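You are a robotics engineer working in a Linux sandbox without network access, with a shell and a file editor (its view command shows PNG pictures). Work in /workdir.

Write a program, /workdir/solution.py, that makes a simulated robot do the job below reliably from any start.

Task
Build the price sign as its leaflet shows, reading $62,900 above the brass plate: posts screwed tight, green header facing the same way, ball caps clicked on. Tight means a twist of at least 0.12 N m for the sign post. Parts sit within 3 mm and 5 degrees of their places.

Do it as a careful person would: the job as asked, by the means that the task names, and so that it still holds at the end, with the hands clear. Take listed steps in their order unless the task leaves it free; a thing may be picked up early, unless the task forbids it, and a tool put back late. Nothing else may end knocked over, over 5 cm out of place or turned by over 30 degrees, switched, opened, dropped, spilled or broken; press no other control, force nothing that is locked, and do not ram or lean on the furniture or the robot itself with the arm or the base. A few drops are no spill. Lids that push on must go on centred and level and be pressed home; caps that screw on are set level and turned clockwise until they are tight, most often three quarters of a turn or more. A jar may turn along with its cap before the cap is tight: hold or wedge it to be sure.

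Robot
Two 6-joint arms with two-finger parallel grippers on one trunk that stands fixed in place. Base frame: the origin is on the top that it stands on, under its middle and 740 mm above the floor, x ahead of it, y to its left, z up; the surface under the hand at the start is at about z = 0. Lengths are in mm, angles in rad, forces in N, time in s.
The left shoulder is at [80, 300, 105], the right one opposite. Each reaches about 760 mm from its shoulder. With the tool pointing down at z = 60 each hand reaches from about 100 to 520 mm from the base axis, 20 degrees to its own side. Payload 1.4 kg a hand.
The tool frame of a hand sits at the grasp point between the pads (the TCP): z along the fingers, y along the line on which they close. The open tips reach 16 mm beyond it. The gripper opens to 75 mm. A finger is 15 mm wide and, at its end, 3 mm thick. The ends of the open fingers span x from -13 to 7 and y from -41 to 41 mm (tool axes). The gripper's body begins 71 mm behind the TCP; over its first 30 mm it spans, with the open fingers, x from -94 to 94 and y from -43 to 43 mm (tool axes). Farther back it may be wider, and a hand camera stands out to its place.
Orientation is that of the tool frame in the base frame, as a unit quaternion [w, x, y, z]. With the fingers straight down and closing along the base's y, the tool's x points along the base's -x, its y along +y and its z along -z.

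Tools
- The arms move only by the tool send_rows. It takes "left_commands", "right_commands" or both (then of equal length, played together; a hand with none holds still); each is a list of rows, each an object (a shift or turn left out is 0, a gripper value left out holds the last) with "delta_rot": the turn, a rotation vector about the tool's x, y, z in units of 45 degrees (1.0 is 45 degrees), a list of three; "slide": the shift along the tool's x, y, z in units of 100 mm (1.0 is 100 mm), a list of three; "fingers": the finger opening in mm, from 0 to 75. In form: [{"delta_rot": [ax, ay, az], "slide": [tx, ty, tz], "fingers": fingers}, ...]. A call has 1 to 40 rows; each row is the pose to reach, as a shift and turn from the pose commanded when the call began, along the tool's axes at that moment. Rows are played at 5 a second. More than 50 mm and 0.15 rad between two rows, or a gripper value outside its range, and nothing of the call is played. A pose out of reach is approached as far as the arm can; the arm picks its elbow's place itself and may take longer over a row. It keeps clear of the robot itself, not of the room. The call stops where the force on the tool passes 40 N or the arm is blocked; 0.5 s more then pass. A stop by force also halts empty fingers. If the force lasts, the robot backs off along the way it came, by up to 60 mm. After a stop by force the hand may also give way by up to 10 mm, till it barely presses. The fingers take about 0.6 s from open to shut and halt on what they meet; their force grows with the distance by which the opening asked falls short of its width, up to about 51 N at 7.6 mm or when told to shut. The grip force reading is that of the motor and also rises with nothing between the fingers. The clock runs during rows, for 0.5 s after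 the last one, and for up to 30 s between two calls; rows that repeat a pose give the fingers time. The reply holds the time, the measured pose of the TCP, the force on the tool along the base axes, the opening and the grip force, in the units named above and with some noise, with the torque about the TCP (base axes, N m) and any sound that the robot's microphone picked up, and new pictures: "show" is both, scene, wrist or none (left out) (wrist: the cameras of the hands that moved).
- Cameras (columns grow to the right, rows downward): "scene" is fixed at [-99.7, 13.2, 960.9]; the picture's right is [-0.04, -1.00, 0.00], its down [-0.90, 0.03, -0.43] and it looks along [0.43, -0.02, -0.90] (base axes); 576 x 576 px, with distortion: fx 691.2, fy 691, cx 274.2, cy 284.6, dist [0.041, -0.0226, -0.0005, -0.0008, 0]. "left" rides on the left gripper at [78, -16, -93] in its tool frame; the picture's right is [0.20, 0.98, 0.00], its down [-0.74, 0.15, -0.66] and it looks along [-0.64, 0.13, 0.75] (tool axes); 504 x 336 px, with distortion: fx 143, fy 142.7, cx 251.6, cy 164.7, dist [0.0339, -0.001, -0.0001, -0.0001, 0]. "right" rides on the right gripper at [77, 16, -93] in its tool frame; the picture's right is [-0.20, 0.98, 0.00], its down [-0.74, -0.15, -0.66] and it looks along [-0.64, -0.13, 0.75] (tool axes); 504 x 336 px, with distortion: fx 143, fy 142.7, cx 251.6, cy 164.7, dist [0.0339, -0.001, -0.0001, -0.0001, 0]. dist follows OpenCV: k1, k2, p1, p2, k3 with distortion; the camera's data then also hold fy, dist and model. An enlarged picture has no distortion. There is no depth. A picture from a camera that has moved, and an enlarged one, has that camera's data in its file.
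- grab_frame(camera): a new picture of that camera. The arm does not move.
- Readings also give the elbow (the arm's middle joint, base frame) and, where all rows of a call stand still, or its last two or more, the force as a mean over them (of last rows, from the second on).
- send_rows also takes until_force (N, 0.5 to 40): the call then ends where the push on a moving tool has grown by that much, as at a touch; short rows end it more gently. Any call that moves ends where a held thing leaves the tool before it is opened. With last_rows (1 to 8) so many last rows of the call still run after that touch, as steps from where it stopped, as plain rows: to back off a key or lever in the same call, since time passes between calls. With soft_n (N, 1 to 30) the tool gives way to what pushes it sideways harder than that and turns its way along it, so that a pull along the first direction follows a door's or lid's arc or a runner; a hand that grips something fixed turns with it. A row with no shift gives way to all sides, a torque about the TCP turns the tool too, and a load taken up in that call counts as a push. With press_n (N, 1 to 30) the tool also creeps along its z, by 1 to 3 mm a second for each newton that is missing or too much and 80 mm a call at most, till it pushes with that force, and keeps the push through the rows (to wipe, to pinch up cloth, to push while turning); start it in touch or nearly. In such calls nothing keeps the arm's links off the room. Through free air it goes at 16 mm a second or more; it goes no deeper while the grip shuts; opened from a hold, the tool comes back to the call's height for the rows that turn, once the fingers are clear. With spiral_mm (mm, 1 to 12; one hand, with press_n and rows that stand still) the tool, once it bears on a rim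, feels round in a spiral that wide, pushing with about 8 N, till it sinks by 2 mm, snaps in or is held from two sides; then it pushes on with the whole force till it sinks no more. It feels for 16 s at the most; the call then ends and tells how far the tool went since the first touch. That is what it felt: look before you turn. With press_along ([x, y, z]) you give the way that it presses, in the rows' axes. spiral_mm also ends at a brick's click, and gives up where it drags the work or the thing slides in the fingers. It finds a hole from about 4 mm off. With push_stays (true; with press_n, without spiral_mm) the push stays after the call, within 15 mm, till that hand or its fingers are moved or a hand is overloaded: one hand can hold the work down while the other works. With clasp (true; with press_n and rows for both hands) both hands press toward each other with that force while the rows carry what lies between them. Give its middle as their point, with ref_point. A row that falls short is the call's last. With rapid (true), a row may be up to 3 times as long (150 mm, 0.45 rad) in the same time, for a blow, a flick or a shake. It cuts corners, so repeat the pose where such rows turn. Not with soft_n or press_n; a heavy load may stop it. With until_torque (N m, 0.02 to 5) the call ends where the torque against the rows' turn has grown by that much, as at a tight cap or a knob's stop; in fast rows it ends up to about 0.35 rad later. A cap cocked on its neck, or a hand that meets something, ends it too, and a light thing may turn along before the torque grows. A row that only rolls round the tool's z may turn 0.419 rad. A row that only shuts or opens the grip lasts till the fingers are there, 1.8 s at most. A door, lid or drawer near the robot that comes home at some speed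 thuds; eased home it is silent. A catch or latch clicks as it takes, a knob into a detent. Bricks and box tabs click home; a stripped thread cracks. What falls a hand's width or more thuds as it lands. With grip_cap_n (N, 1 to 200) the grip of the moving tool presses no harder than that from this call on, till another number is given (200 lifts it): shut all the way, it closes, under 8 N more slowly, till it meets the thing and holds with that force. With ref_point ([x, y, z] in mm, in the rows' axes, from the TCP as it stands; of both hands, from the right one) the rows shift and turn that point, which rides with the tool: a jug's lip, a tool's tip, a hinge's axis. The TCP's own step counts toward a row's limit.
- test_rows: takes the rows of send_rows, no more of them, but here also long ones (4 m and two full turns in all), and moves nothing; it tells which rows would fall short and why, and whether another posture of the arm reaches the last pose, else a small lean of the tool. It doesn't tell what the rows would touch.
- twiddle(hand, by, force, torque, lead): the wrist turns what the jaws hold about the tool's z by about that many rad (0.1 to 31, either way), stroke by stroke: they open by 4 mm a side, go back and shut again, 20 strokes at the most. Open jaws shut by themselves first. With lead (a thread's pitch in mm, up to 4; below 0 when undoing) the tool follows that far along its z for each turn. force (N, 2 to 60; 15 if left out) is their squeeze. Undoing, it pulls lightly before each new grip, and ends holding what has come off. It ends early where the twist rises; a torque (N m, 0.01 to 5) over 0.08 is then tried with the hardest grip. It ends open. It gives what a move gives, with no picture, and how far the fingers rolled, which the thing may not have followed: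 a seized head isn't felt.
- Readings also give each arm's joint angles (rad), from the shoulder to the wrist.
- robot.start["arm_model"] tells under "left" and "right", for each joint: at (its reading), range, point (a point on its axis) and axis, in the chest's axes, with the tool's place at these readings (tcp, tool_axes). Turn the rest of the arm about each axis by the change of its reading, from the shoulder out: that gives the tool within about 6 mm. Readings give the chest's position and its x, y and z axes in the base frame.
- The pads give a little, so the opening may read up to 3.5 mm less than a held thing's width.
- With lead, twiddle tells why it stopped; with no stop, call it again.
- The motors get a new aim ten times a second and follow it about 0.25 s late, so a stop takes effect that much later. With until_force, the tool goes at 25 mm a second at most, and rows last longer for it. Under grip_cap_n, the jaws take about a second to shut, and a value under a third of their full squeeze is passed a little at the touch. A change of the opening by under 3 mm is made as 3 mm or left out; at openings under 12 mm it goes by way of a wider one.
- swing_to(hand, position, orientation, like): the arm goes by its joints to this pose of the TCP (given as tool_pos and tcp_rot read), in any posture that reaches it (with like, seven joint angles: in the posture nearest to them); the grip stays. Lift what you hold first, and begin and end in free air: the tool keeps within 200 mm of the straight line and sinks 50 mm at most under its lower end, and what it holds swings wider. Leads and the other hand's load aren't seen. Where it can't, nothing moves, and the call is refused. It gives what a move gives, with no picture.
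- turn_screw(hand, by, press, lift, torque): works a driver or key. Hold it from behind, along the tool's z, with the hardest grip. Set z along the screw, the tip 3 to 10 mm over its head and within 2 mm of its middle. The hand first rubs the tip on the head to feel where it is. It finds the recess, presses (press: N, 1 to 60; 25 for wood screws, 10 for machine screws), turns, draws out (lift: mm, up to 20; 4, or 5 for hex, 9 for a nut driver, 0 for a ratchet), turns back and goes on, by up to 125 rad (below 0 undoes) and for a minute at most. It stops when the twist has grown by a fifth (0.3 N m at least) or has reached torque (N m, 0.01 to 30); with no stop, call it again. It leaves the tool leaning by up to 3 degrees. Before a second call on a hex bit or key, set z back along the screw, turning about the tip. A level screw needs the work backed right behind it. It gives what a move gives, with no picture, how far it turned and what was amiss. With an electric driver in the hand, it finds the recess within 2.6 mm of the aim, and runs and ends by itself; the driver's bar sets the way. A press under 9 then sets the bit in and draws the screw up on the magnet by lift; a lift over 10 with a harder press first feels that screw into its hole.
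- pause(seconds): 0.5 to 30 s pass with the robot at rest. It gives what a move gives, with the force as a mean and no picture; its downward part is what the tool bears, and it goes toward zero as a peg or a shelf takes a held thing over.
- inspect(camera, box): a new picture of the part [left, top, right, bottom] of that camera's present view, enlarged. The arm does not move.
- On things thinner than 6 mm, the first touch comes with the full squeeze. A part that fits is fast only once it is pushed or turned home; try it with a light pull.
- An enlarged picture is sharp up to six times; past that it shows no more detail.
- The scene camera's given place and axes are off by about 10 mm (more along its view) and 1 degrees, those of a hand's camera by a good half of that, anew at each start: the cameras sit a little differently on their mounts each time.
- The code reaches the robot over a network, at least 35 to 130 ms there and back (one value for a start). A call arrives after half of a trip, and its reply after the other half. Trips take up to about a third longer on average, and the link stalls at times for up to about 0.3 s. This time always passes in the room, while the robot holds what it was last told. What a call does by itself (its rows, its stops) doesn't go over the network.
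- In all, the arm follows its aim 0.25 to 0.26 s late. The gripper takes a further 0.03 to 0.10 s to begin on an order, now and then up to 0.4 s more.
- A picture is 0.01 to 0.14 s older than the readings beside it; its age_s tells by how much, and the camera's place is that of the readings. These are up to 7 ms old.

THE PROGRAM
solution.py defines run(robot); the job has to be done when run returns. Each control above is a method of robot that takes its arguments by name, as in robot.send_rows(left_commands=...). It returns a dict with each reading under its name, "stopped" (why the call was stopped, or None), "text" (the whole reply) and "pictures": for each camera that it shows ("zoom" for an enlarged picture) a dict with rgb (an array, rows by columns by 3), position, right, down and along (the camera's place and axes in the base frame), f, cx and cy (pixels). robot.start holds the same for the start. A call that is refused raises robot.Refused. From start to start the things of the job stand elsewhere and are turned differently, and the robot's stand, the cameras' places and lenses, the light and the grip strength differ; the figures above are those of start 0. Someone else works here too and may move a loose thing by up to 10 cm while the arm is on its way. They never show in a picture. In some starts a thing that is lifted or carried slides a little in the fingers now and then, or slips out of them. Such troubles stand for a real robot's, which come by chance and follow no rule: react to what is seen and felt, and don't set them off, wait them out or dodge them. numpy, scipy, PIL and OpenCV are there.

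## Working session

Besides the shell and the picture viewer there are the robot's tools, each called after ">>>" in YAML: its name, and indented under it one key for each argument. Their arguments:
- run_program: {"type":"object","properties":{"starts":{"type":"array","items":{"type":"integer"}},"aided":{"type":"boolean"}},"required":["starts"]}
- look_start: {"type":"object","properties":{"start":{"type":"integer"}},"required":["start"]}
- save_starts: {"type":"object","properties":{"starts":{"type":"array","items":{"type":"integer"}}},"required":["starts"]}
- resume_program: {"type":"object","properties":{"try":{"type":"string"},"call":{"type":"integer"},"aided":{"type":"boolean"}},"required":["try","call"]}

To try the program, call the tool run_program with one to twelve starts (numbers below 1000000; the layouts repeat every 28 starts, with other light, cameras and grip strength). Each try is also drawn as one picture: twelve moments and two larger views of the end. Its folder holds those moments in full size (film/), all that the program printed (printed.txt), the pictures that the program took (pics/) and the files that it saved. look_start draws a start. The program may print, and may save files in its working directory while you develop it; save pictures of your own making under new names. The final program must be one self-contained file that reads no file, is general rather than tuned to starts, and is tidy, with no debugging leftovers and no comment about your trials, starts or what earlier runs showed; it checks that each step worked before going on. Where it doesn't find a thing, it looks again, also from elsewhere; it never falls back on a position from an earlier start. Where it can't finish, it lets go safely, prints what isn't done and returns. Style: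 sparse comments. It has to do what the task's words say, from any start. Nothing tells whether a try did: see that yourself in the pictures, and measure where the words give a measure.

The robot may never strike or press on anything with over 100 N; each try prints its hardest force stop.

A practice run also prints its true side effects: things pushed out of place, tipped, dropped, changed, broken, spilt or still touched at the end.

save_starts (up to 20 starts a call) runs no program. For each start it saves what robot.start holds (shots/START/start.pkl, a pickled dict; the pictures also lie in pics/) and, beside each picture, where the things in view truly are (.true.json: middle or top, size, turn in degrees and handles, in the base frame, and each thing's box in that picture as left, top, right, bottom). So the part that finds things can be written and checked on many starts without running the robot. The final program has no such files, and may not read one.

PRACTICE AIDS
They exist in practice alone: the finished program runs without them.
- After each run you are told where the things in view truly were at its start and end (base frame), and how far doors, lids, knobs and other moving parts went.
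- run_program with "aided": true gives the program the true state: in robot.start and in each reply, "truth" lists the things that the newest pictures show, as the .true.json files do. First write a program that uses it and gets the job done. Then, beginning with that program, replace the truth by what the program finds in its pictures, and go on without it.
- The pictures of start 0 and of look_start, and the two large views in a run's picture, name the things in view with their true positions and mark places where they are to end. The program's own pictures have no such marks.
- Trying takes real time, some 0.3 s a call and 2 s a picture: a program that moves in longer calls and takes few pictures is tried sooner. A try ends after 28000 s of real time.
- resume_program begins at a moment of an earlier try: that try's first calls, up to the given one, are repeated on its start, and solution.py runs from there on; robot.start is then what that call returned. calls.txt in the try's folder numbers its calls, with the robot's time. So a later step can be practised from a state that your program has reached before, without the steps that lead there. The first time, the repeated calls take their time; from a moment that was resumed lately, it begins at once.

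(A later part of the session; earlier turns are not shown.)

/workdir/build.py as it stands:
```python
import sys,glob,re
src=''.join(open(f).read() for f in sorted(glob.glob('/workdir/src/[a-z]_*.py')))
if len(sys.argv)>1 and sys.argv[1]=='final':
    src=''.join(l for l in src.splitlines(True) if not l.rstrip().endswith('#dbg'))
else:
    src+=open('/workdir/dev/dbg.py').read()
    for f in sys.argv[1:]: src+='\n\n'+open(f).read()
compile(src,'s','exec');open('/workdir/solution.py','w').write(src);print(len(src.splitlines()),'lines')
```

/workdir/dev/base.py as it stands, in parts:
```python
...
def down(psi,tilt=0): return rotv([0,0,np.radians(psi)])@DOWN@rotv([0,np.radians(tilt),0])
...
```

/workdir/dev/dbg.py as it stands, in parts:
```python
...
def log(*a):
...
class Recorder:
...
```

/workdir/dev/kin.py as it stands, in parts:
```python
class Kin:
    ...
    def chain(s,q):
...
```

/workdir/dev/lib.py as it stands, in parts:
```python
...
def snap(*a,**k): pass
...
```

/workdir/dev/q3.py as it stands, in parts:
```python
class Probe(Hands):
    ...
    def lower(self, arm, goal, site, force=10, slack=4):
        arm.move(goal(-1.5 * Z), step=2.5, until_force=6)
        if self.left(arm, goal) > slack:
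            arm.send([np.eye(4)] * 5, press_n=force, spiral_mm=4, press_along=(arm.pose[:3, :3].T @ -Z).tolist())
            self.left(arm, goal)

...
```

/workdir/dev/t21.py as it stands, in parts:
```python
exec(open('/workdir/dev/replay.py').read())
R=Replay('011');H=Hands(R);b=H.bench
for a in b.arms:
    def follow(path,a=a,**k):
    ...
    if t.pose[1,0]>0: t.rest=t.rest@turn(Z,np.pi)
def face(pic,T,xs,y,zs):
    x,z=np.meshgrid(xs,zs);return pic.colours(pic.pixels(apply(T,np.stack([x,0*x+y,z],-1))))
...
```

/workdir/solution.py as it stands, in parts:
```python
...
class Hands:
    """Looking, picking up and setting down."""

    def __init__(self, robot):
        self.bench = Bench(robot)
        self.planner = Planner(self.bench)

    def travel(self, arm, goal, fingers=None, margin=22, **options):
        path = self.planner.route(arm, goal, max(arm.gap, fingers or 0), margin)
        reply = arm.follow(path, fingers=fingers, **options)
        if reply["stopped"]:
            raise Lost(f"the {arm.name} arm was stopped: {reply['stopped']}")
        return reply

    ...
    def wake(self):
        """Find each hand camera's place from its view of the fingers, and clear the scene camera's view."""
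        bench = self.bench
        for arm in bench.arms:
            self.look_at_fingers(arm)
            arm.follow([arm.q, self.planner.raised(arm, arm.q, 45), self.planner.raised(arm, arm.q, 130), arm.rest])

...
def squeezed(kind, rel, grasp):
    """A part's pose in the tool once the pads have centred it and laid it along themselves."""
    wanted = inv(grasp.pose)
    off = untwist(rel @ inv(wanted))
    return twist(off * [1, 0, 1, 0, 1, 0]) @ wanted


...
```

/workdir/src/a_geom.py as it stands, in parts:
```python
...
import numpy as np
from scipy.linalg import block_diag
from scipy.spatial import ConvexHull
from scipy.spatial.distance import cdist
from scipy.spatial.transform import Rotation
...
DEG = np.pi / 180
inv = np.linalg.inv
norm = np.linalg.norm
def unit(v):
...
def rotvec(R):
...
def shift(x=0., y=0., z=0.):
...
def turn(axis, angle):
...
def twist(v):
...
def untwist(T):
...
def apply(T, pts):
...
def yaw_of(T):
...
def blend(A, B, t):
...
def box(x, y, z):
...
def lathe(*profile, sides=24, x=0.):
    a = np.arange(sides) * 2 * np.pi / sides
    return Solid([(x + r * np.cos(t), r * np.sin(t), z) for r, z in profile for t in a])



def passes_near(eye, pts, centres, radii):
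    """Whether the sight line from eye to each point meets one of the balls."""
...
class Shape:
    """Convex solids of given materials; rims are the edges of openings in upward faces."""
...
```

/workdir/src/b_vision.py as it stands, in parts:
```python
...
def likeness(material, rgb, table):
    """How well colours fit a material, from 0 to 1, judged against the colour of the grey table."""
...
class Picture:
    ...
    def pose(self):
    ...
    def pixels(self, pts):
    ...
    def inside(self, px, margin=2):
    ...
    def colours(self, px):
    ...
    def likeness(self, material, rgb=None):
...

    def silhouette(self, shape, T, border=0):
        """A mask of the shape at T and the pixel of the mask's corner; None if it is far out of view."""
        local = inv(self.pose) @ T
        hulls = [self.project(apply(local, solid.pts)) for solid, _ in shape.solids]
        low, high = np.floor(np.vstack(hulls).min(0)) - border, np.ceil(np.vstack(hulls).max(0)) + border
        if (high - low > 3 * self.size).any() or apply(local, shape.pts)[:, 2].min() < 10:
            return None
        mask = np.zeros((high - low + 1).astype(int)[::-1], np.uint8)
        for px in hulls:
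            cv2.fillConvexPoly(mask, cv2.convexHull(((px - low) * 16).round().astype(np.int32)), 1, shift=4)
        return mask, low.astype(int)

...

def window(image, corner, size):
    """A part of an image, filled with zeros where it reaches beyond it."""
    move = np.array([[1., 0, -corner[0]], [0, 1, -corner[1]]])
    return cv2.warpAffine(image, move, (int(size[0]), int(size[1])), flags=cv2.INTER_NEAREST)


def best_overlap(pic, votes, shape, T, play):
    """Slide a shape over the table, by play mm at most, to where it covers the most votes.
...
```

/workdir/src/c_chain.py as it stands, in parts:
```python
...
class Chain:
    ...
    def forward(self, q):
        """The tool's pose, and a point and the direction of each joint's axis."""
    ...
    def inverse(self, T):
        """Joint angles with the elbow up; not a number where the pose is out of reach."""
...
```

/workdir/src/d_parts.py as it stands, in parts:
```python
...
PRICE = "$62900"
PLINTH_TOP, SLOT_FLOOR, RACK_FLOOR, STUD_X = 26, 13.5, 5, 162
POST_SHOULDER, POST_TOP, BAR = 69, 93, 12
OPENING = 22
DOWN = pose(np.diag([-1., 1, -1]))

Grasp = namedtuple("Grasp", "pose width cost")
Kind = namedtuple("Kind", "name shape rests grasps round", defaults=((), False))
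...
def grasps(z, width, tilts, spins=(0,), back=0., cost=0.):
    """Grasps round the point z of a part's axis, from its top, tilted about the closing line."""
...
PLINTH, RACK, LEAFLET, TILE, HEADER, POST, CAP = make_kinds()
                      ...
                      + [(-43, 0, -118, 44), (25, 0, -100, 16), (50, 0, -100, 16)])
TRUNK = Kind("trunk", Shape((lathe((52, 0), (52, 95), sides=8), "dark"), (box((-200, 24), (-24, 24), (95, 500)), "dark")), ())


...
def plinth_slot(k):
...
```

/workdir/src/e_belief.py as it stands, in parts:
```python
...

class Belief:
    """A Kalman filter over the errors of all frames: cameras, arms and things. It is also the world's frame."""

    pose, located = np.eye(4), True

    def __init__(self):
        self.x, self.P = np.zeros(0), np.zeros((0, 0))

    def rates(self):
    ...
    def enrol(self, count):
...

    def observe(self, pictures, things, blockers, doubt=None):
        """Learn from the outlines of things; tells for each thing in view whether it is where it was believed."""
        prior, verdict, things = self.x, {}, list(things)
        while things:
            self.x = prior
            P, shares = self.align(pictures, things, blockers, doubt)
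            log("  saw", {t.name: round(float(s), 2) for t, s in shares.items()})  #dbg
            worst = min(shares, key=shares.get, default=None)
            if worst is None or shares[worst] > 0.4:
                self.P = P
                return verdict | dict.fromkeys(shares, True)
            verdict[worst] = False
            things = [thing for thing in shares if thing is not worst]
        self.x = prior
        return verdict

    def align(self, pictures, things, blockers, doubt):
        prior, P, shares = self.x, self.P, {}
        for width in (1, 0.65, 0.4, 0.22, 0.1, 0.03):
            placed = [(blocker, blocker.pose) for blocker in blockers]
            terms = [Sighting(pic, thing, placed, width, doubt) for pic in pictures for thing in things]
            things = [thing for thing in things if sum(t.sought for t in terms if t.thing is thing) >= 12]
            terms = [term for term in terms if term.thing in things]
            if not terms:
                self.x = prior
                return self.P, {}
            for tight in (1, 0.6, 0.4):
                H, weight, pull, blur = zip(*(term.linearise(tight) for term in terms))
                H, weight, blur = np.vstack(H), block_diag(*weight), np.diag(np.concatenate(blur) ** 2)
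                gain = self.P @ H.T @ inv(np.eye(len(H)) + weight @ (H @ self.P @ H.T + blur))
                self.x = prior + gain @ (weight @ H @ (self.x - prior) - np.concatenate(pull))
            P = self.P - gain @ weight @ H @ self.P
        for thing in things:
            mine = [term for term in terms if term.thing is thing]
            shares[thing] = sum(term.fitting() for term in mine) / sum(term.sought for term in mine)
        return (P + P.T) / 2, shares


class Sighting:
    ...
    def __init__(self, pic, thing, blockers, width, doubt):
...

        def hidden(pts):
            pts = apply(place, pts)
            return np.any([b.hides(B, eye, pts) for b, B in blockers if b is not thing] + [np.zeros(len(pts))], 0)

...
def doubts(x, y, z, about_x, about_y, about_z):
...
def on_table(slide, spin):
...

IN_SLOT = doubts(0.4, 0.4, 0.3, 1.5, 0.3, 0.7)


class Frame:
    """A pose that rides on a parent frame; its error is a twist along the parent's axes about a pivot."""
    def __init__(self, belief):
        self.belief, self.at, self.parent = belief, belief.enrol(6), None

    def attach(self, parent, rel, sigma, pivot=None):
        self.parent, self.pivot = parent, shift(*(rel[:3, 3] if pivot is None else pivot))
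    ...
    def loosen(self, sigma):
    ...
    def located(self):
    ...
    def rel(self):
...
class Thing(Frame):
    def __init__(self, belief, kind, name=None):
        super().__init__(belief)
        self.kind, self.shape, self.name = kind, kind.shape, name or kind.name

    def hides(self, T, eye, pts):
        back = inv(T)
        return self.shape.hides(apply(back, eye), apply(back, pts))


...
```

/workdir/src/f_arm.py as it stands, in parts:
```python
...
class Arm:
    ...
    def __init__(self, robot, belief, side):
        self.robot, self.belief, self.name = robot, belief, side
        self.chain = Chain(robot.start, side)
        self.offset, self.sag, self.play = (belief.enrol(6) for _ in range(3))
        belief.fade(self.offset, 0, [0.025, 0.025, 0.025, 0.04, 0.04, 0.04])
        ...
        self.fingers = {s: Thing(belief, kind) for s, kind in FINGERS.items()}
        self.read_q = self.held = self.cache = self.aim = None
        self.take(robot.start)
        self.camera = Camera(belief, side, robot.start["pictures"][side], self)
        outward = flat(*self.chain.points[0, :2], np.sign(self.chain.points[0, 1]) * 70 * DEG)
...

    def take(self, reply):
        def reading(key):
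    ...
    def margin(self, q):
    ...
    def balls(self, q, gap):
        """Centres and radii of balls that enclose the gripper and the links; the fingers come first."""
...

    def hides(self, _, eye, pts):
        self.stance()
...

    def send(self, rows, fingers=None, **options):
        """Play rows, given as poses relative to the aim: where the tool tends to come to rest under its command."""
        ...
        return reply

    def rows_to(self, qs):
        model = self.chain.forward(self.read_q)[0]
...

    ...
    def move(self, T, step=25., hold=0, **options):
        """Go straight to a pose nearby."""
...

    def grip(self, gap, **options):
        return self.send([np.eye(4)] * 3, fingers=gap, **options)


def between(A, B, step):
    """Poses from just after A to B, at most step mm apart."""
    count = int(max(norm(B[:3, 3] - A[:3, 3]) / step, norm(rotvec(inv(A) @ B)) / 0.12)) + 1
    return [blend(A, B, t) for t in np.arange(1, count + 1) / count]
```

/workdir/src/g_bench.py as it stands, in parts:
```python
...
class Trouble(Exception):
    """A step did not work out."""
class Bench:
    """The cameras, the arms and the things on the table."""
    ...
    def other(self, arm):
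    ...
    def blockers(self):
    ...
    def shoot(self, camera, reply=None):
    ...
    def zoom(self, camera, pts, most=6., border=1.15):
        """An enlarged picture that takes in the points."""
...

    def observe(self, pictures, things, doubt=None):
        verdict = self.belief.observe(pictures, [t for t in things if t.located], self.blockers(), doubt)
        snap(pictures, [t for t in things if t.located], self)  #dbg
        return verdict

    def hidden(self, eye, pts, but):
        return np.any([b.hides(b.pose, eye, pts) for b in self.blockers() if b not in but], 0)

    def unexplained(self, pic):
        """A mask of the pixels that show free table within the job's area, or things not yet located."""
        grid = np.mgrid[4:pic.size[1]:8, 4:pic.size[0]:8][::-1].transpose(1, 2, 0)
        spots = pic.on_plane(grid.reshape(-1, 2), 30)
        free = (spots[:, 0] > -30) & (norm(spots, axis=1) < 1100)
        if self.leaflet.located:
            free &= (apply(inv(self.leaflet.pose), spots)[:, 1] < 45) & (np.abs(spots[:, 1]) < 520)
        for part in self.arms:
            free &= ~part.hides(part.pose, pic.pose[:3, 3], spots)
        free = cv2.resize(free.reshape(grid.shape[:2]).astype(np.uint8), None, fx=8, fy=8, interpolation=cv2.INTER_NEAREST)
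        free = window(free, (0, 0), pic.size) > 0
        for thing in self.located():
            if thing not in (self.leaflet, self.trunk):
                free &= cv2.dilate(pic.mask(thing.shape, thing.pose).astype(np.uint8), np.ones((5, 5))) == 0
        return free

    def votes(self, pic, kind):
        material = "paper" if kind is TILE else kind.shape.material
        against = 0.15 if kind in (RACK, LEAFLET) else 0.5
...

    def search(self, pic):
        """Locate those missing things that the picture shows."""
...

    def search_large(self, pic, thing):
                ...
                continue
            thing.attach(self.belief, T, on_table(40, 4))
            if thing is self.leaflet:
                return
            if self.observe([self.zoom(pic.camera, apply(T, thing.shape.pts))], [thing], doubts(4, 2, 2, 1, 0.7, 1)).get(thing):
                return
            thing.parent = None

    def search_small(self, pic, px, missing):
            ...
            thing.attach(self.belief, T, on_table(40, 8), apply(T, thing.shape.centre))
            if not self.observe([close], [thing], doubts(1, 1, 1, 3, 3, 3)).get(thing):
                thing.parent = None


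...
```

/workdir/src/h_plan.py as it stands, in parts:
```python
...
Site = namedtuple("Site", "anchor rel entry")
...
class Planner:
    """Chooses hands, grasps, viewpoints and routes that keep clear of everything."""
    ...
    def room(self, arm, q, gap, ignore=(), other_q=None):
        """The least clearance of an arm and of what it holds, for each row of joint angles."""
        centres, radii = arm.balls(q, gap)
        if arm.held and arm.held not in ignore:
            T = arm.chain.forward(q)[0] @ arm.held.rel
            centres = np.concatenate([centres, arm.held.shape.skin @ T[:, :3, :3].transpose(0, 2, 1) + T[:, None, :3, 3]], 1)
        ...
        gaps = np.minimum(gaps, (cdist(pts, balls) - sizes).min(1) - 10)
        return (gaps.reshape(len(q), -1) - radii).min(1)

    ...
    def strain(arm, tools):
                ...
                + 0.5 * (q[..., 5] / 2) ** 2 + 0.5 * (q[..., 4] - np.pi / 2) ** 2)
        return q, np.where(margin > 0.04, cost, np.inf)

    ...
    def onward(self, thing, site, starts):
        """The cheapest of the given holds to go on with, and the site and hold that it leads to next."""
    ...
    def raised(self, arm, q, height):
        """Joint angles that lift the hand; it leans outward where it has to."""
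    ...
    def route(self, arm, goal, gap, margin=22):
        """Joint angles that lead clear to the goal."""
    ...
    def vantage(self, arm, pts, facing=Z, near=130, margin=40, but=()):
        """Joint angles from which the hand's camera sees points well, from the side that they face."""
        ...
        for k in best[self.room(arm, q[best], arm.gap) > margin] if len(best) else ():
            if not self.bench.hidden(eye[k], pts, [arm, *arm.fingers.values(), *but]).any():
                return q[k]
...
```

View /workdir/v/a.png

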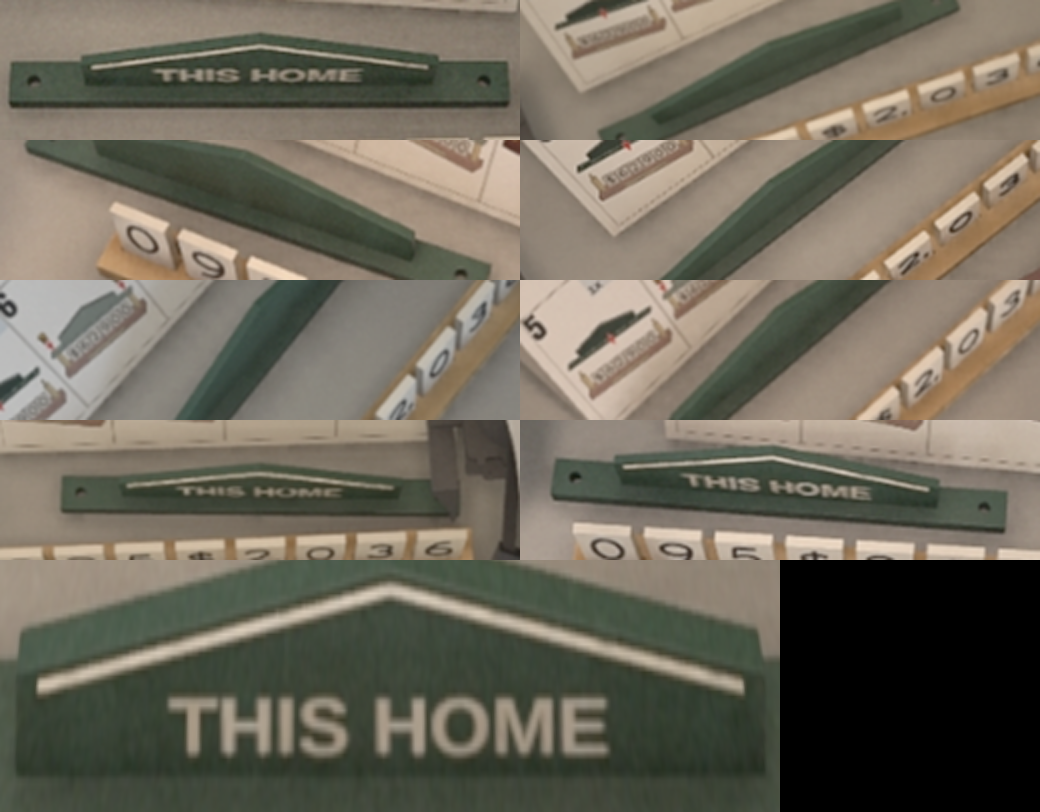

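```bash
cd /workdir && cat > dev/ed.py <<'E'
def sub(f,a,b):
    f='/workdir/src/'+f;s=open(f).read(); assert s.count(a)==1,(f,a,s.count(a)); open(f,'w').write(s.replace(a,b))
def between_(f,a,z,b):
    f='/workdir/src/'+f;s=open(f).read(); i=s.index(a); j=s.index(z,i) if z else len(s); open(f,'w').write(s[:i]+b+s[j:])
E
python3 - <<'E'
exec(open('/workdir/dev/ed.py').read())
sub('a_geom.py','''for r, z in profile for t in a])



''','''for r, z in profile for t in a])


''')
sub('a_geom.py','from scipy.linalg import block_diag\n','from scipy.linalg import block_diag\nfrom scipy.spatial import ConvexHull\n'.replace('from scipy.spatial import ConvexHull\n',''))
# ---- parts
sub('d_parts.py','''Grasp = namedtuple''','''# The strokes on a tile's face: x from its middle and z from its foot, in turn.
GLYPHS = {
    "$": [[1, 59, 1, 22], [10, 50, 5, 53, -4, 53, -9, 48, -5, 43, 6, 39, 10, 33, 6, 28, -4, 28, -9, 32]],
    "0": [[0, 57, 6, 55, 10, 47, 10, 35, 6, 27, 0, 24, -6, 27, -11, 35, -11, 47, -6, 55, 0, 57]],
    "1": [[-7, 50, 1, 57, 1, 24]],
    "2": [[-14, 51, -10, 56, -3, 57, 3, 54, 5, 48, 2, 41, -14, 25, 5, 25], [14, 26, 12, 20]],
    "3": [[-9, 53, -3, 57, 5, 56, 9, 50, 7, 44, -1, 42, 7, 40, 11, 33, 7, 26, -1, 24, -9, 29]],
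    "4": [[5, 24, 5, 57, -11, 34, 11, 34]],
    "5": [[9, 56, -8, 56, -9, 42, 0, 45, 8, 42, 10, 35, 7, 27, 0, 24, -6, 25, -10, 29]],
    "6": [[7, 57, 0, 57, -6, 53, -10, 44, -11, 34, -7, 27, 0, 24, 7, 27, 11, 34, 7, 41, 0, 43, -7, 41, -11, 34]],
    "7": [[-10, 56, 10, 56, -3, 24]],
    "8": [[0, 42, -8, 47, -7, 54, 0, 57, 7, 54, 8, 47, 0, 42, -10, 36, -8, 27, 0, 24, 8, 27, 10, 36, 0, 42]],
    "9": [[-7, 24, 0, 25, 6, 28, 10, 37, 11, 48, 7, 55, 0, 57, -7, 55, -11, 48, -7, 41, 0, 39, 7, 41, 11, 48]],
}

Grasp = namedtuple''')
sub('d_parts.py','''TRUNK = Kind("trunk", Shape((lathe((52, 0), (52, 95), sides=8), "dark"), (box((-200, 24), (-24, 24), (95, 500)), "dark")), ())
''','''TRUNK = Kind("trunk", Shape((lathe((52, 0), (52, 95), sides=8), "dark"), (box((-200, 24), (-24, 24), (95, 500)), "dark"),
                            *[(box((10, 110), (s * 190, s * 410), (0, 22)), "dark") for s in (-1, 1)]), ())
''')
# ---- belief
between_('e_belief.py','    def observe(','    def align(','''    def observe(self, pictures, things, blockers, doubt=None):
        """Learn from the outlines of things; tells for each thing in view what share of its outline was found."""
        prior, failed, things = self.x, {}, list(things)
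        while things:
            self.x = prior
            P, shares = self.align(pictures, things, blockers, doubt)
            log("  saw", {t.name: round(float(s), 2) for t, s in shares.items()})  #dbg
            worst = min(shares, key=shares.get, default=None)
            if worst is None or shares[worst] > SEEN:
                self.P = P
                return failed | shares
            failed[worst] = shares[worst]
            things = [thing for thing in shares if thing is not worst]
        self.x = prior
        return failed

    def state(self):
        return self.x.copy(), self.P.copy()

''')
sub('e_belief.py','''class Belief:''','''SEEN = 0.4


class Belief:''')
sub('e_belief.py','''    def hides(self, T, eye, pts):
        back''','''    def points(self):
        return apply(self.pose, self.shape.pts)

    def redefine(self, turned):
        """Relabel the sides of a symmetric thing."""
        self.rest = self.rest @ turned

    def hides(self, T, eye, pts):
        back''')
sub('e_belief.py','''    def __init__(self, belief, kind, name=None):
        super().__init__(belief)
        self.kind, self.shape, self.name = kind, kind.shape, name or kind.name
''','''    def __init__(self, belief, kind):
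        super().__init__(belief)
        self.kind, self.shape, self.name = kind, kind.shape, kind.name
        self.sign = self.grasp = None
''')
sub('e_belief.py','''        self.belief, self.at, self.parent = belief, belief.enrol(6), None
''','''        self.belief, self.at, self.parent = belief, belief.enrol(6), None
        self.pivot, self.rest = np.eye(4), turn(Z, -np.pi / 2)
''')
# ---- arm
sub('f_arm.py','''    def hides(self, _, eye, pts):''','''    def own_room(self, q, centres, radii):
        """How far balls are from the arm's own column and upper link."""
        points = self.chain.forward(q)[1]
        gaps = []
        for a, b, radius in ((points[:, :1] * (1, 1, 0), points[:, 1:2], 60), (points[:, 1:2], points[:, 2:3], 42)):
            t = np.clip(((centres - a) * (b - a)).sum(-1) / ((b - a) ** 2).sum(-1), 0, 1)
            gaps.append(norm(centres - a - t[..., None] * (b - a), axis=-1) - radii - radius)
        return np.min(gaps, (0, 2))

    def hides(self, _, eye, pts):''')
between_('f_arm.py','    def send(','    def rows_to','''    def commands(self, rows, **extra):
        return {f"{self.name}_commands": [{"delta_rot": (rotvec(D) * 4 / np.pi).tolist(),
                                           "slide": (D[:3, 3] / 100).tolist(), **extra} for D in rows]}

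    def send(self, rows, fingers=None, **options):
        """Play rows, given as poses relative to the aim: where the tool tends to come to rest under its command."""
        extra = {} if fingers is None else {"fingers": float(np.clip(fingers, 0, 75))}
        aim = self.aim @ rows[-1]
        reply = self.take(self.robot.send_rows(**self.commands(rows, **extra), **options))
        if not (reply["stopped"] or "press_n" in options or fell_short(reply)):
            self.aim = blend(aim, self.read, min(1, 0.35 + norm(untwist(rows[-1]) * np.repeat([1, 200], 3)) / 60))
        log(f"  {self.name} {len(rows)} rows", options, "at", self.pose[:3, 3].round(1), "F", self.force, "M", self.moment, "gap", self.gap, reply["stopped"], reply["clock"])  #dbg
        return reply

    def reaches(self, q):
        rows = self.rows_to(np.linspace(self.q, q, 21)[1:])
        return "no clear posture" not in self.robot.test_rows(**self.commands(rows))["text"]

''')
sub('f_arm.py','''    def grip(self, gap, **options):
        return self.send([np.eye(4)] * 3, fingers=gap, **options)
''','''    def grip(self, gap, **options):
        return self.send([np.eye(4)] * 3, fingers=gap, **options)

    def roll(self, angle, step, **options):
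        return self.send([turn(Z, a) for a in np.linspace(0, angle, int(abs(angle) / step) + 2)[1:]], **options)

    def press(self, force, rows=5, **options):
        """Push straight down with that force."""
        return self.send([np.eye(4)] * rows, press_n=force, press_along=(-self.pose[2, :3]).tolist(), **options)


def fell_short(reply):
    return "out of reach" in reply["text"]
''')
sub('f_arm.py','''        self.read_q = self.held = self.cache = self.aim = None
''','''        self.read_q = self.held = self.cache = self.aim = None
        self.barred = []
''')
# ---- planner
sub('h_plan.py','''        centres, radii = arm.balls(q, gap)
        if arm.held''','''        centres, radii = arm.balls(q, gap)
        own = arm.own_room(q, centres[:, radii < 45], radii[radii < 45])
        if arm.held''')
sub('h_plan.py','''        return (gaps.reshape(len(q), -1) - radii).min(1)''','''        return np.minimum(own, (gaps.reshape(len(q), -1) - radii).min(1))''')
sub('h_plan.py','''        return q, np.where(margin > 0.04, cost, np.inf)''','''        for barred in arm.barred:
            cost = np.where(np.abs(q - barred).max(-1) < 0.2, np.inf, cost)
        return q, np.where(margin > 0.04, cost, np.inf)''')
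sub('h_plan.py','''            if not self.bench.hidden(eye[k], pts, [arm, *arm.fingers.values(), *but]).any():''','''            if not self.bench.hidden(eye[k], pts, [arm, *arm.fingers.values(), *but]).any() and arm.reaches(q[k]):''')
# ---- vision
sub('b_vision.py','''    def silhouette(''','''    def face(self, T, x, y, z):
        """The colours, one to the mm, on a part of the plane y of a thing at T; None unless it faces the camera."""
        across, up = np.meshgrid(np.arange(*x), np.arange(*z))
        pts = apply(T, np.stack([across, np.full(up.shape, y), up], -1))
        px = self.pixels(pts)
        facing = unit(self.pose[:3, 3] - pts.mean((0, 1))) @ -T[:3, 1]
        return self.colours(px) if facing > 0.2 and self.inside(px).all() else None

    def silhouette(''')
sub('b_vision.py','''def window(image''','''def read_glyph(face):
    """The sign that fits a tile's face (x from -21, z from 14) best, and how well it fits."""
    def strokes(image):
        return cv2.GaussianBlur(image, (0, 0), 1.2) - cv2.GaussianBlur(image, (0, 0), 6)

    level = face.mean(-1)
    ink = strokes(1 - level / cv2.morphologyEx(level, cv2.MORPH_CLOSE, np.ones((9, 9))))
    fits = {}
    for sign, lines in GLYPHS.items():
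        drawn = np.zeros((46, 36), np.float32)
        cv2.polylines(drawn, [np.int32(line).reshape(-1, 2) - np.int32([-18, 17]) for line in lines], False, 1, 2)
        fits[sign] = cv2.matchTemplate(ink, strokes(drawn), cv2.TM_CCOEFF_NORMED).max()
    log("   glyph", sorted(((round(float(v), 2), k) for k, v in fits.items()), reverse=True)[:3])  #dbg
    return max(fits.items(), key=lambda item: item[1])


def window(image''')
# ---- bench
between_('g_bench.py','    def observe(','    def hidden(','''    def observe(self, pictures, things, doubt=None):
        things = [thing for thing in dict.fromkeys(things) if thing.located]
        shares = self.belief.observe(pictures, things, self.blockers(), doubt)
        snap(pictures, things, self)  #dbg
        return shares

    def check(self, pictures, things, landmarks=()):
        """Like observe, but things whose outline fits badly are also tried with more freedom."""
        before = self.belief.state()
        shares = self.observe(pictures, [*things, *landmarks])
        for thing in things:
            if shares.get(thing, 1) > 0.65 or not (thing.parent is self.belief or thing.parent in self.arms):
                continue
            after = self.belief.state()
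            self.belief.x, self.belief.P = (part.copy() for part in before)
            thing.loosen(on_table(7, 2 + 100 / thing.shape.radius) if thing.parent is self.belief else SLIDING)
            loosened = self.belief.state()
            again = self.observe(pictures, [*things, *landmarks])
            if again.get(thing, 0) > max(SEEN, shares[thing] + 0.15):
                log("  LOOSENED", thing.name)  #dbg
                before, shares = loosened, again
            else:
                self.belief.x, self.belief.P = after
        return shares

''')
sub('g_bench.py','''    def unexplained(self, pic):
        """A mask of the pixels that show free table within the job's area, or things not yet located."""''','''    def unexplained(self, pic, but=None):
        """A mask of the pixels that show free table within the job's area, or things not yet located."""''')
sub('g_bench.py','''            if thing not in (self.leaflet, self.trunk):''','''            if thing not in (self.leaflet, self.trunk, but):''')
between_('g_bench.py','    def votes(','    def search(','''    def votes(self, pic, kind, but=None):
        material = "paper" if kind is TILE else kind.shape.material
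        against = 0.15 if kind in (PLINTH, RACK, LEAFLET) else 0.5
        return ((pic.likeness(material) - against) / (1 - against) * self.unexplained(pic, but)).astype(np.float32)

    def forget_moved(self, pic):
        """Drop the places of those things on the table that the scene picture no longer shows there."""
        for thing in self.things[1:]:
            if thing.parent is not self.belief:
                continue
            if thing.shape.radius > 100:
                slid = best_overlap(pic, self.votes(pic, thing.kind, thing), thing.shape, thing.pose, 120)[2]
                log("slid", thing.name, (slid - thing.pose)[:3, 3].round(1))  #dbg
                if norm((slid - thing.pose)[:3, 3]) > 12:
                    thing.parent = None
                    continue
            if self.check([self.zoom(self.scene, thing.points())], [thing]).get(thing, 1) < SEEN:
                thing.parent = None

''')
sub('g_bench.py','''            thing.attach(self.belief, T, on_table(40, 4))
''','''            if T[:3, 0] @ thing.rel[:3, 0] < 0:
                T = T @ turn(Z, np.pi)
            thing.attach(self.belief, T, on_table(40, 4))
''')
sub('g_bench.py','''            if self.observe([self.zoom(pic.camera, apply(T, thing.shape.pts))], [thing], doubts(4, 2, 2, 1, 0.7, 1)).get(thing):
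                return
''','''            close = self.zoom(pic.camera, thing.points())
            if self.observe([close], [thing], doubts(4, 2, 2, 1, 0.7, 1)).get(thing, 0) > SEEN:
                if thing is self.header:
                    self.read_header(close)
                return
''')
sub('g_bench.py','''            if not self.observe([close], [thing], doubts(1, 1, 1, 3, 3, 3)).get(thing):
                thing.parent = None
''','''            if self.observe([close], [thing], doubts(1, 1, 1, 3, 3, 3)).get(thing, 0) < SEEN and fill < 0.7:
                thing.parent = None

    def read_header(self, pic):
        """Tell the header's front, which bears light lettering, from its plain back."""
        for side in (np.eye(4), turn(Z, np.pi)):
            face = pic.face(self.header.pose @ side, (-73, 73), -4, (19, 38))
            if face is not None:
                dark, light = np.percentile(face.mean(-1), [20, 85])
                log("header text", light / dark)  #dbg
                self.header.redefine(side if light > 1.3 * dark else side @ turn(Z, np.pi))

    def shows_plate(self, pic, T):
        face = pic.face(T, (-80, 80), -36, (8, 20))
        log("plate", face is not None and (pic.likeness("brass", face) * (1 - pic.likeness("red", face))).mean())  #dbg
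        return face is not None and (pic.likeness("brass", face) * (1 - pic.likeness("red", face))).mean() > 0.3

    def read_tile(self, pic, tile):
        """Find a tile's sign, and with it its front and its top."""
        middle, readings = shift(*tile.shape.centre), []
        for flip in (np.eye(4), *(middle @ turn(axis, np.pi) @ inv(middle) for axis in (X, Y, Z))):
            face = pic.face(tile.pose @ flip, (-21, 21), -4, (14, 66))
            if face is not None:
                readings.append((*read_glyph(face), flip))
        sign, fit, flip = max(readings, key=lambda reading: reading[1], default=(None, 0, None))
        if fit > 0.65:
            tile.sign = sign
            tile.redefine(flip)
''')
sub('e_belief.py','''IN_SLOT = doubts(0.4, 0.4, 0.3, 1.5, 0.3, 0.7)
''','''IN_SLOT = doubts(0.4, 0.4, 0.3, 1.5, 0.3, 0.7)
GRIPPED = doubts(0.7, 0.3, 0.7, 0.5, 1.5, 0.5)
SLIDING = doubts(4, 0.3, 4, 1, 8, 1)
''')
E
cat > src/i_job.py <<'E'


# ---------------------------------------------------------------- looking and handling

class Hands:
    """Looking, picking up and setting down."""

    def __init__(self, robot):
        self.bench = Bench(robot)
        self.planner = Planner(self.bench)

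    def travel(self, arm, goal, fingers=None, margin=22, **options):
        path = self.planner.route(arm, goal, max(arm.gap, fingers or 0), margin)
        reply = arm.follow(path, fingers=fingers, **options)
        if reply["stopped"]:
            raise Trouble(f"the {arm.name} arm was stopped: {reply['stopped']}")
        return reply

    def go(self, arm, T, step=12, **options):
        reply = arm.move(T, step, **options)
        log("  err", (arm.pose - T)[:3, 3].round(2), (rotvec(inv(T) @ arm.pose) / DEG).round(2))  #dbg
        if reply["stopped"]:
            raise Trouble(f"the {arm.name} hand was stopped: {reply['stopped']}")
        if fell_short(reply) and norm((arm.pose - T)[:3, 3]) > 3:
            arm.barred.append(arm.chain.inverse(T))
            raise Trouble(f"the {arm.name} arm fell short")

    def park(self, arm):
        if np.abs(arm.q - arm.rest).max() > 0.15:
            self.travel(arm, arm.rest)

    def wake(self):
        """Find each hand camera's place from its view of the fingers, and clear the scene camera's view."""
        for arm in self.bench.arms:
            self.look_at_fingers(arm)
            arm.follow([arm.q, self.planner.raised(arm, arm.q, 45), self.planner.raised(arm, arm.q, 130), arm.rest])

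    def look_at_fingers(self, arm):
        fingers = list(arm.fingers.values())
        self.bench.observe([self.bench.zoom(arm.camera, np.vstack([f.points() for f in fingers]), border=1.4)], fingers)

    def look(self, arm, things, pts=None, reply=None):
        """Update things with the hand's camera, in a zoom on pts or in the whole view; tells which are amiss."""
        bench = self.bench
        pic = bench.shoot(arm.camera, reply) if pts is None else bench.zoom(arm.camera, pts, most=3)
        shares = bench.check([pic], things, [bench.plinth, bench.rack])
        return pic, [thing for thing in things if shares.get(thing, 1) < SEEN]

    def view(self, arm, things, pts, facing, but=()):
        """Go to where the hand's camera sees points from the side that they face, and take a close picture."""
        self.park(self.bench.other(arm))
        q = self.planner.vantage(arm, pts, facing, but=[*things, *but])
        if q is None:
            return None
        self.look(arm, [], reply=self.travel(arm, q, 55, margin=40, show="wrist"))
        return self.look(arm, things, pts)[0]

    def arms_for(self, pts):
        return sorted(self.bench.arms, key=lambda arm: norm(arm.chain.points[0] - pts.mean(0)))

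    def survey(self):
        """Bring the places of all things up to date: from the scene camera, and from the hands where that fails."""
        bench = self.bench
        for arm in bench.arms:
            self.park(arm)
        pic = bench.shoot(bench.scene)
        bench.forget_moved(pic)
        bench.search(pic)
        snap([pic], bench.located(), bench)  #dbg
        for y, x in itertools.product((330, 110, -110, -330), (160, 400)):
            if all(thing.located for thing in bench.things[1:]):
                return
            pts = np.array([x, y, 20.]) + 70 * np.array([X, Y, -X, -Y])
            arm = self.arms_for(pts)[0]
            self.park(bench.other(arm))
            q = self.planner.vantage(arm, pts, near=200, margin=90, but=bench.things)
            if q is not None:
                bench.search(self.look(arm, [], reply=self.travel(arm, q, margin=90, show="wrist"))[0])

    def read_tiles(self, tiles):
        """Read tiles that stand or lie together, from either side."""
        for side in (1, -1):
            tiles = [tile for tile in tiles if tile.sign is None]
            if not tiles:
                return
            pts = np.vstack([apply(tile.pose, [(x, 0, z) for x in (-21, 21) for z in (14, 66)]) for tile in tiles])
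            facing = -side * tiles[0].pose[:3, 1]
            for arm in self.arms_for(pts) if facing[2] > -0.5 else ():
                if pic := self.view(arm, [], pts, facing, self.bench.tiles):
                    for tile in tiles:
                        self.bench.read_tile(pic, tile)
                    self.look_at_fingers(arm)
                    break

    def find_plate(self):
        """Make the plinth's front the side that bears the brass plate."""
        plinth = self.bench.plinth
        for side in (np.eye(4), turn(Z, np.pi)):
            T = plinth.pose @ side
            pts = apply(T, [(x, -36, z) for x in (-90, 90) for z in (4, 24)])
            for arm in self.arms_for(pts):
                pic = self.view(arm, [plinth], pts, -T[:3, 1])
                if pic:
                    if self.bench.shows_plate(pic, plinth.pose @ side):
                        plinth.redefine(side)
                        return
                    break
        raise Trouble("the brass plate was not found")

    def pick(self, thing, arm, k, hold):
        bench, grasp = self.bench, thing.kind.grasps[k]
        log("PICK", thing.name, thing.sign, arm.name, k, thing.pose[:3, 3].round(1))  #dbg

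        def goal(offset=0 * Z):
            return shift(*offset) @ thing.pose @ hold.spin @ grasp.pose

        reply = self.travel(arm, arm.chain.inverse(goal(hold.above)), grasp.width + OPENING, show="wrist")
        if thing.parent is bench.belief:
            thing.loosen(on_table(1, 30 / thing.shape.radius))
        amiss = self.look(arm, [thing], reply=reply)[1]
        self.go(arm, goal(hold.above))
        if self.look(arm, [thing], thing.points())[1] and amiss:
            raise Trouble(f"the {thing.name} is not where it was")
        self.go(arm, goal(), 8, until_force=15)
        self.look(arm, [thing], thing.points())
        self.go(arm, goal())
        arm.grip(0, grip_cap_n=200)
        if not grasp.width - 4.5 < arm.gap < grasp.width + 2:
            arm.grip(grasp.width + OPENING)
            raise Trouble(f"the fingers did not close on the {thing.name}")
        thing.attach(arm, squeezed(inv(arm.pose) @ thing.pose @ hold.spin, grasp), GRIPPED, 0 * Z)
        arm.held, thing.grasp, start = thing, k, arm.pose
        self.go(arm, shift(*hold.out[0]) @ start, 8)
        if hold.out[1][:2].any():
            self.go(arm, shift(*hold.out[1]) @ start)

    def put(self, arm, site, hold, fit):
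        bench, thing = self.bench, arm.held
        log("PUT", thing.name, arm.name, (site.anchor.pose @ site.rel)[:3, 3].round(1))  #dbg
        watched = [thing] + [site.anchor] * (site.anchor is not bench.belief)

        def goal(offset=0 * Z):
            return shift(*offset) @ site.anchor.pose @ site.rel @ hold.spin @ inv(thing.rel)

        def look():
            return self.look(arm, watched, np.r_[thing.points(), apply(site.anchor.pose @ site.rel, thing.shape.pts)])[1]

        amiss = self.look(arm, watched, reply=self.travel(arm, arm.chain.inverse(goal(hold.out[1])), show="wrist"))[1]
        self.go(arm, goal(hold.out[1]))
        if hold.out[1][:2].any():
            self.go(arm, goal(hold.out[0]))
        if site.anchor in look() and site.anchor in amiss:
            raise Trouble(f"the {site.anchor.name} is not where it was")
        for attempt in range(3):
            for height in (8, 3.5):
                self.go(arm, goal((site.entry + height) * Z), hold=1)
                look()
            seated = fit(arm, goal, site)
            if site.anchor is not bench.belief:
                site.anchor.loosen(on_table(1, 0.3))
            if seated:
                break
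            self.go(arm, shift(z=site.entry + 10 - height_over(arm, goal)) @ arm.pose, 6)
            thing.loosen(SLIDING / 2)
            look()
        else:
            raise Trouble(f"the {thing.name} would not go into its place")
        if arm.held:
            look()
            log("  rel", untwist(inv(site.anchor.pose @ site.rel @ hold.spin) @ thing.pose).round(2))  #dbg
            thing.attach(site.anchor, site.rel @ hold.spin, on_table(1.5, 2) if site.anchor is bench.belief else IN_SLOT)
            arm.held = None
        arm.grip(thing.kind.grasps[thing.grasp].width + OPENING)
        self.go(arm, shift(*hold.above) @ arm.pose)
        self.look(arm, watched, thing.points())

    def lower(self, arm, goal, site, slack=3.5, force=10):
        """Lower the held thing, feeling for the opening if it stops short; tells whether it went down."""
        arm.move(goal(-1.5 * Z), step=2.5, until_force=6)
        if height_over(arm, goal) > slack:
            arm.press(force, **({"spiral_mm": 4} if site.entry else {}))
        if arm.gap < 2:
            raise Trouble(f"the {arm.held.name} slipped from the fingers")
        return height_over(arm, goal) <= slack

    def bring(self, thing, site, fit):
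        """Take a thing to a site, setting it down and taking it anew on the way where the arm needs that."""
        bench, planner = self.bench, self.planner
        for _ in range(12):
            if thing.parent in bench.arms:
                holds, starts = {}, {(thing.parent, thing.grasp): 0}
            else:
                holds = planner.holds(thing, thing.pose, 0 if thing.parent is bench.belief else 12)
                starts = {key: hold.cost for key, hold in holds.items()}
            plan = planner.onward(thing, site, starts)
            if plan is None:
                break
            _, (arm, k), stop, hold = plan
            self.park(bench.other(arm))
            places = [stop.anchor.pose @ stop.rel @ hold.spin] + [thing.pose @ holds[arm, k].spin for _ in holds and [0]]
            blocked = [q for q in arm.chain.inverse(np.array(places) @ thing.kind.grasps[k].pose) if not arm.reaches(q)]
            arm.barred += blocked
            if blocked:
                log("BARRED", blocked)  #dbg
                continue
            if holds:
                self.pick(thing, arm, k, holds[arm, k])
            self.put(arm, stop, hold, fit if stop is site else self.lower)
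            if stop is site:
                return
        raise Trouble(f"no way was found to bring the {thing.name} to its place")

    def back_off(self):
        """Note what has left the fingers and lift the hands clear."""
        for arm in self.bench.arms:
            if arm.held and arm.gap < arm.held.kind.grasps[arm.held.grasp].width - 4.5:
                log("DROPPED", arm.held.name)  #dbg
                arm.held.parent = arm.held.sign = None
                arm.held = None
            if arm.pose[2, 3] < 150:
                arm.follow([arm.q, self.planner.raised(arm, arm.q, 35)])


def height_over(arm, goal):
    log("  left", (arm.pose - goal())[:3, 3].round(2))  #dbg
    return (arm.pose - goal())[2, 3]


def squeezed(rel, grasp):
    """A part's pose in the tool once the pads have centred it and laid it along themselves."""
    wanted = inv(grasp.pose)
    off = untwist(rel @ inv(wanted))
    return twist(off * [1, 0, 1, 0, 1, 0]) @ wanted


# ---------------------------------------------------------------- the job

class Job(Hands):
    def roll_range(self, arm, gap):
        """How far the hand can roll back and on without meeting anything."""
        limits = []
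        for sense in (-1, 1):
            angles = sense * np.arange(0, 4.2, 0.1)
            q = arm.chain.inverse(np.array([arm.pose @ turn(Z, angle) for angle in angles]))
            free = (arm.margin(q) > 0.05) & (self.planner.room(arm, q, gap, self.bench.posts) > 0)
            limits.append(angles[max(0, np.argmin(np.r_[free, False]) - 1)])
        return limits

    def screw(self, arm, goal, site):
        """Set the post on its stud and turn it, stroke by stroke, until it is tight."""
        if not self.lower(arm, goal, site, slack=8.5):
            return False
        post, plinth, turned = arm.held, site.anchor, 0
        post.attach(plinth, site.rel @ shift(z=4), doubts(0.3, 0.3, 1.5, 0.5, 0.5, 0))
        arm.held = None
        for _ in range(14):
            arm.grip(0, grip_cap_n=12)
            before = arm.read_q[5]
            arm.roll(self.roll_range(arm, 20)[1], 0.3, until_torque=0.1)
            turned += abs(arm.read_q[5] - before)
            arm.grip(32)
            arm.roll(self.roll_range(arm, 32)[0], 0.38)
            plinth.loosen(on_table(1, 0.3))
            post.loosen(doubts(0, 0, 1, 0, 0, 0))
            self.look(arm, [post, plinth], np.r_[post.points(), apply(post.pose, 45 * np.array([X, Y, -X, -Y]))])
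            axis = plinth.pose @ site.rel @ shift(z=71) @ DOWN
            self.go(arm, axis @ turn(Z, yaw_of(inv(axis) @ arm.pose)), hold=1)
            arm.grip(0, grip_cap_n=200)
            before = arm.read_q[5]
            reply = arm.roll(0.5, 0.04, until_torque=0.2)
            turned += abs(arm.read_q[5] - before)
            log("  STROKE", round(turned, 2), round(arm.read_q[5] - before, 2), (post.rel - site.rel)[:3, 3].round(2))  #dbg
            if reply["stopped"]:
                return True
        raise Trouble("the post did not get tight")

    def click(self, arm, goal, site):
        return self.lower(arm, goal, site, slack=2, force=25)

    def steps(self):
        """The leaflet's steps: a name, the parts that can serve, their site and how they are fitted."""
        bench, plinth = self.bench, self.bench.plinth
        ends = (("left", -STUD_X), ("right", STUD_X))
        for k, sign in enumerate(PRICE):
            yield f"tile {k + 1} ({sign})", bench.tiles, sign, Site(plinth, plinth_slot(k), PLINTH_TOP - SLOT_FLOOR), self.lower
        for name, x in ends:
            yield f"{name} post", bench.posts, None, Site(plinth, shift(x, 0, PLINTH_TOP), 12), self.screw
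        yield "header", [bench.header], None, Site(plinth, shift(z=PLINTH_TOP + POST_SHOULDER), 24), self.lower
        for name, x in ends:
            yield f"{name} cap", bench.caps, None, Site(plinth, shift(x, 0, PLINTH_TOP + POST_SHOULDER + BAR), 12), self.click

    def choose(self, parts, sign, site):
        free = [part for part in parts if part.located and part.sign == sign and part.parent is not site.anchor]
        if not free:
            raise Trouble("the part was not found")
        along = inv(site.anchor.pose)
        return min(free, key=lambda part: (part.parent not in self.bench.arms,
                                           -np.sign(site.rel[0, 3] + 1) * (along @ part.pose)[0, 3] if sign is None
                                           else (along @ part.pose)[0, 3]))

    def build(self, skip=0):
        bench = self.bench
        self.wake()
        self.survey()
        self.read_tiles(bench.tiles[:4])
        self.read_tiles(bench.tiles[4:])
        self.find_plate()
        log("SIGNS", [tile.sign for tile in bench.tiles])  #dbg
        for name, parts, sign, site, fit in list(self.steps())[skip:]:
            for attempt in range(3):
                try:
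                    log("STEP", name, attempt)  #dbg
                    if attempt:
                        self.back_off()
                        self.survey()
                    self.bring(self.choose(parts, sign, site), site, fit)
                    break
                except Trouble as trouble:
                    log("TROUBLE", trouble)  #dbg
                    print(name, trouble)
            else:
                break
        self.back_off()
        for arm in bench.arms:
            self.park(arm)
E
cat > dev/q5.py <<'E'
def run(robot):
    try:
        Job(Recorder(robot)).build(SKIP)
    except Exception:
        traceback.print_exc()
E
echo "SKIP=6" > dev/skip.py; python3 build.py dev/q5.py dev/skip.py
cat > dev/t22.py <<'E'
s=open('/workdir/dev/t21.py').read().split('def face')[0]
exec(s.replace('b=H.bench','b=H.bench;b.read_header=lambda p:0'))
VERBOSE=True
for arm,sg in zip(b.arms,(-1,1)):
    for t in (b.rack,b.plinth):
        VERBOSE=False
        r=arm.follow(0);b.observe([b.shoot(arm.camera,r)],[b.plinth,b.rack]);p=b.zoom(arm.camera,t.points());b.observe([p],[b.plinth,b.rack])
        VERBOSE=True
        if t is b.rack:
            for k in (b.tiles[:4] if sg<0 else b.tiles[4:]): b.read_tile(p,k)
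        else: print(b.shows_plate(p,t.pose))
        VERBOSE=False;H.look_at_fingers(arm)
    if sg<0: arm.follow(0)
print([t.sign for t in b.tiles])
E
python3 dev/t22.py 2>&1 | tail -25
```

```text
1734 lines
   glyph [(0.95, '0'), (0.64, '9'), (0.64, '6')]
   glyph [(0.39, '8'), (0.38, '6'), (0.33, '2')]
   glyph [(0.9, '9'), (0.62, '0'), (0.53, '5')]
   glyph [(0.47, '2'), (0.32, '8'), (0.3, '3')]
   glyph [(0.93, '5'), (0.76, '6'), (0.7, '3')]
   glyph [(0.58, '6'), (0.5, '5'), (0.47, '8')]
   glyph [(0.9, '$'), (0.53, '1'), (0.36, '5')]
   glyph [(0.34, '8'), (0.33, '$'), (0.32, '2')]
plate 0.8466583454247676
True
   glyph [(0.94, '2'), (0.6, '3'), (0.46, '7')]
   glyph [(0.37, '9'), (0.35, '5'), (0.33, '6')]
   glyph [(0.95, '0'), (0.64, '6'), (0.63, '9')]
   glyph [(0.39, '8'), (0.39, '6'), (0.32, '2')]
   glyph [(0.95, '3'), (0.75, '8'), (0.64, '5')]
   glyph [(0.57, '6'), (0.52, '8'), (0.43, '3')]
   glyph [(0.93, '6'), (0.74, '5'), (0.65, '0')]
   glyph [(0.71, '6'), (0.6, '5'), (0.58, '8')]
plate False
False
['0', '9', '5', '$', '2', '0', '3', '6']
```

```bash
cd /workdir && python3 - <<'E'
exec(open('/workdir/dev/ed.py').read())
sub('g_bench.py','fit > 0.65','fit > 0.75')
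between_('i_job.py','        along = inv(site.anchor.pose)','    def build','''        place = (site.anchor.pose @ site.rel)[:3, 3]
        return min(free, key=lambda part: (part.parent not in self.bench.arms, norm(part.pose[:3, 3] - place)))

''')
E
python3 build.py dev/q5.py dev/skip.py
```

```text
1732 lines
```

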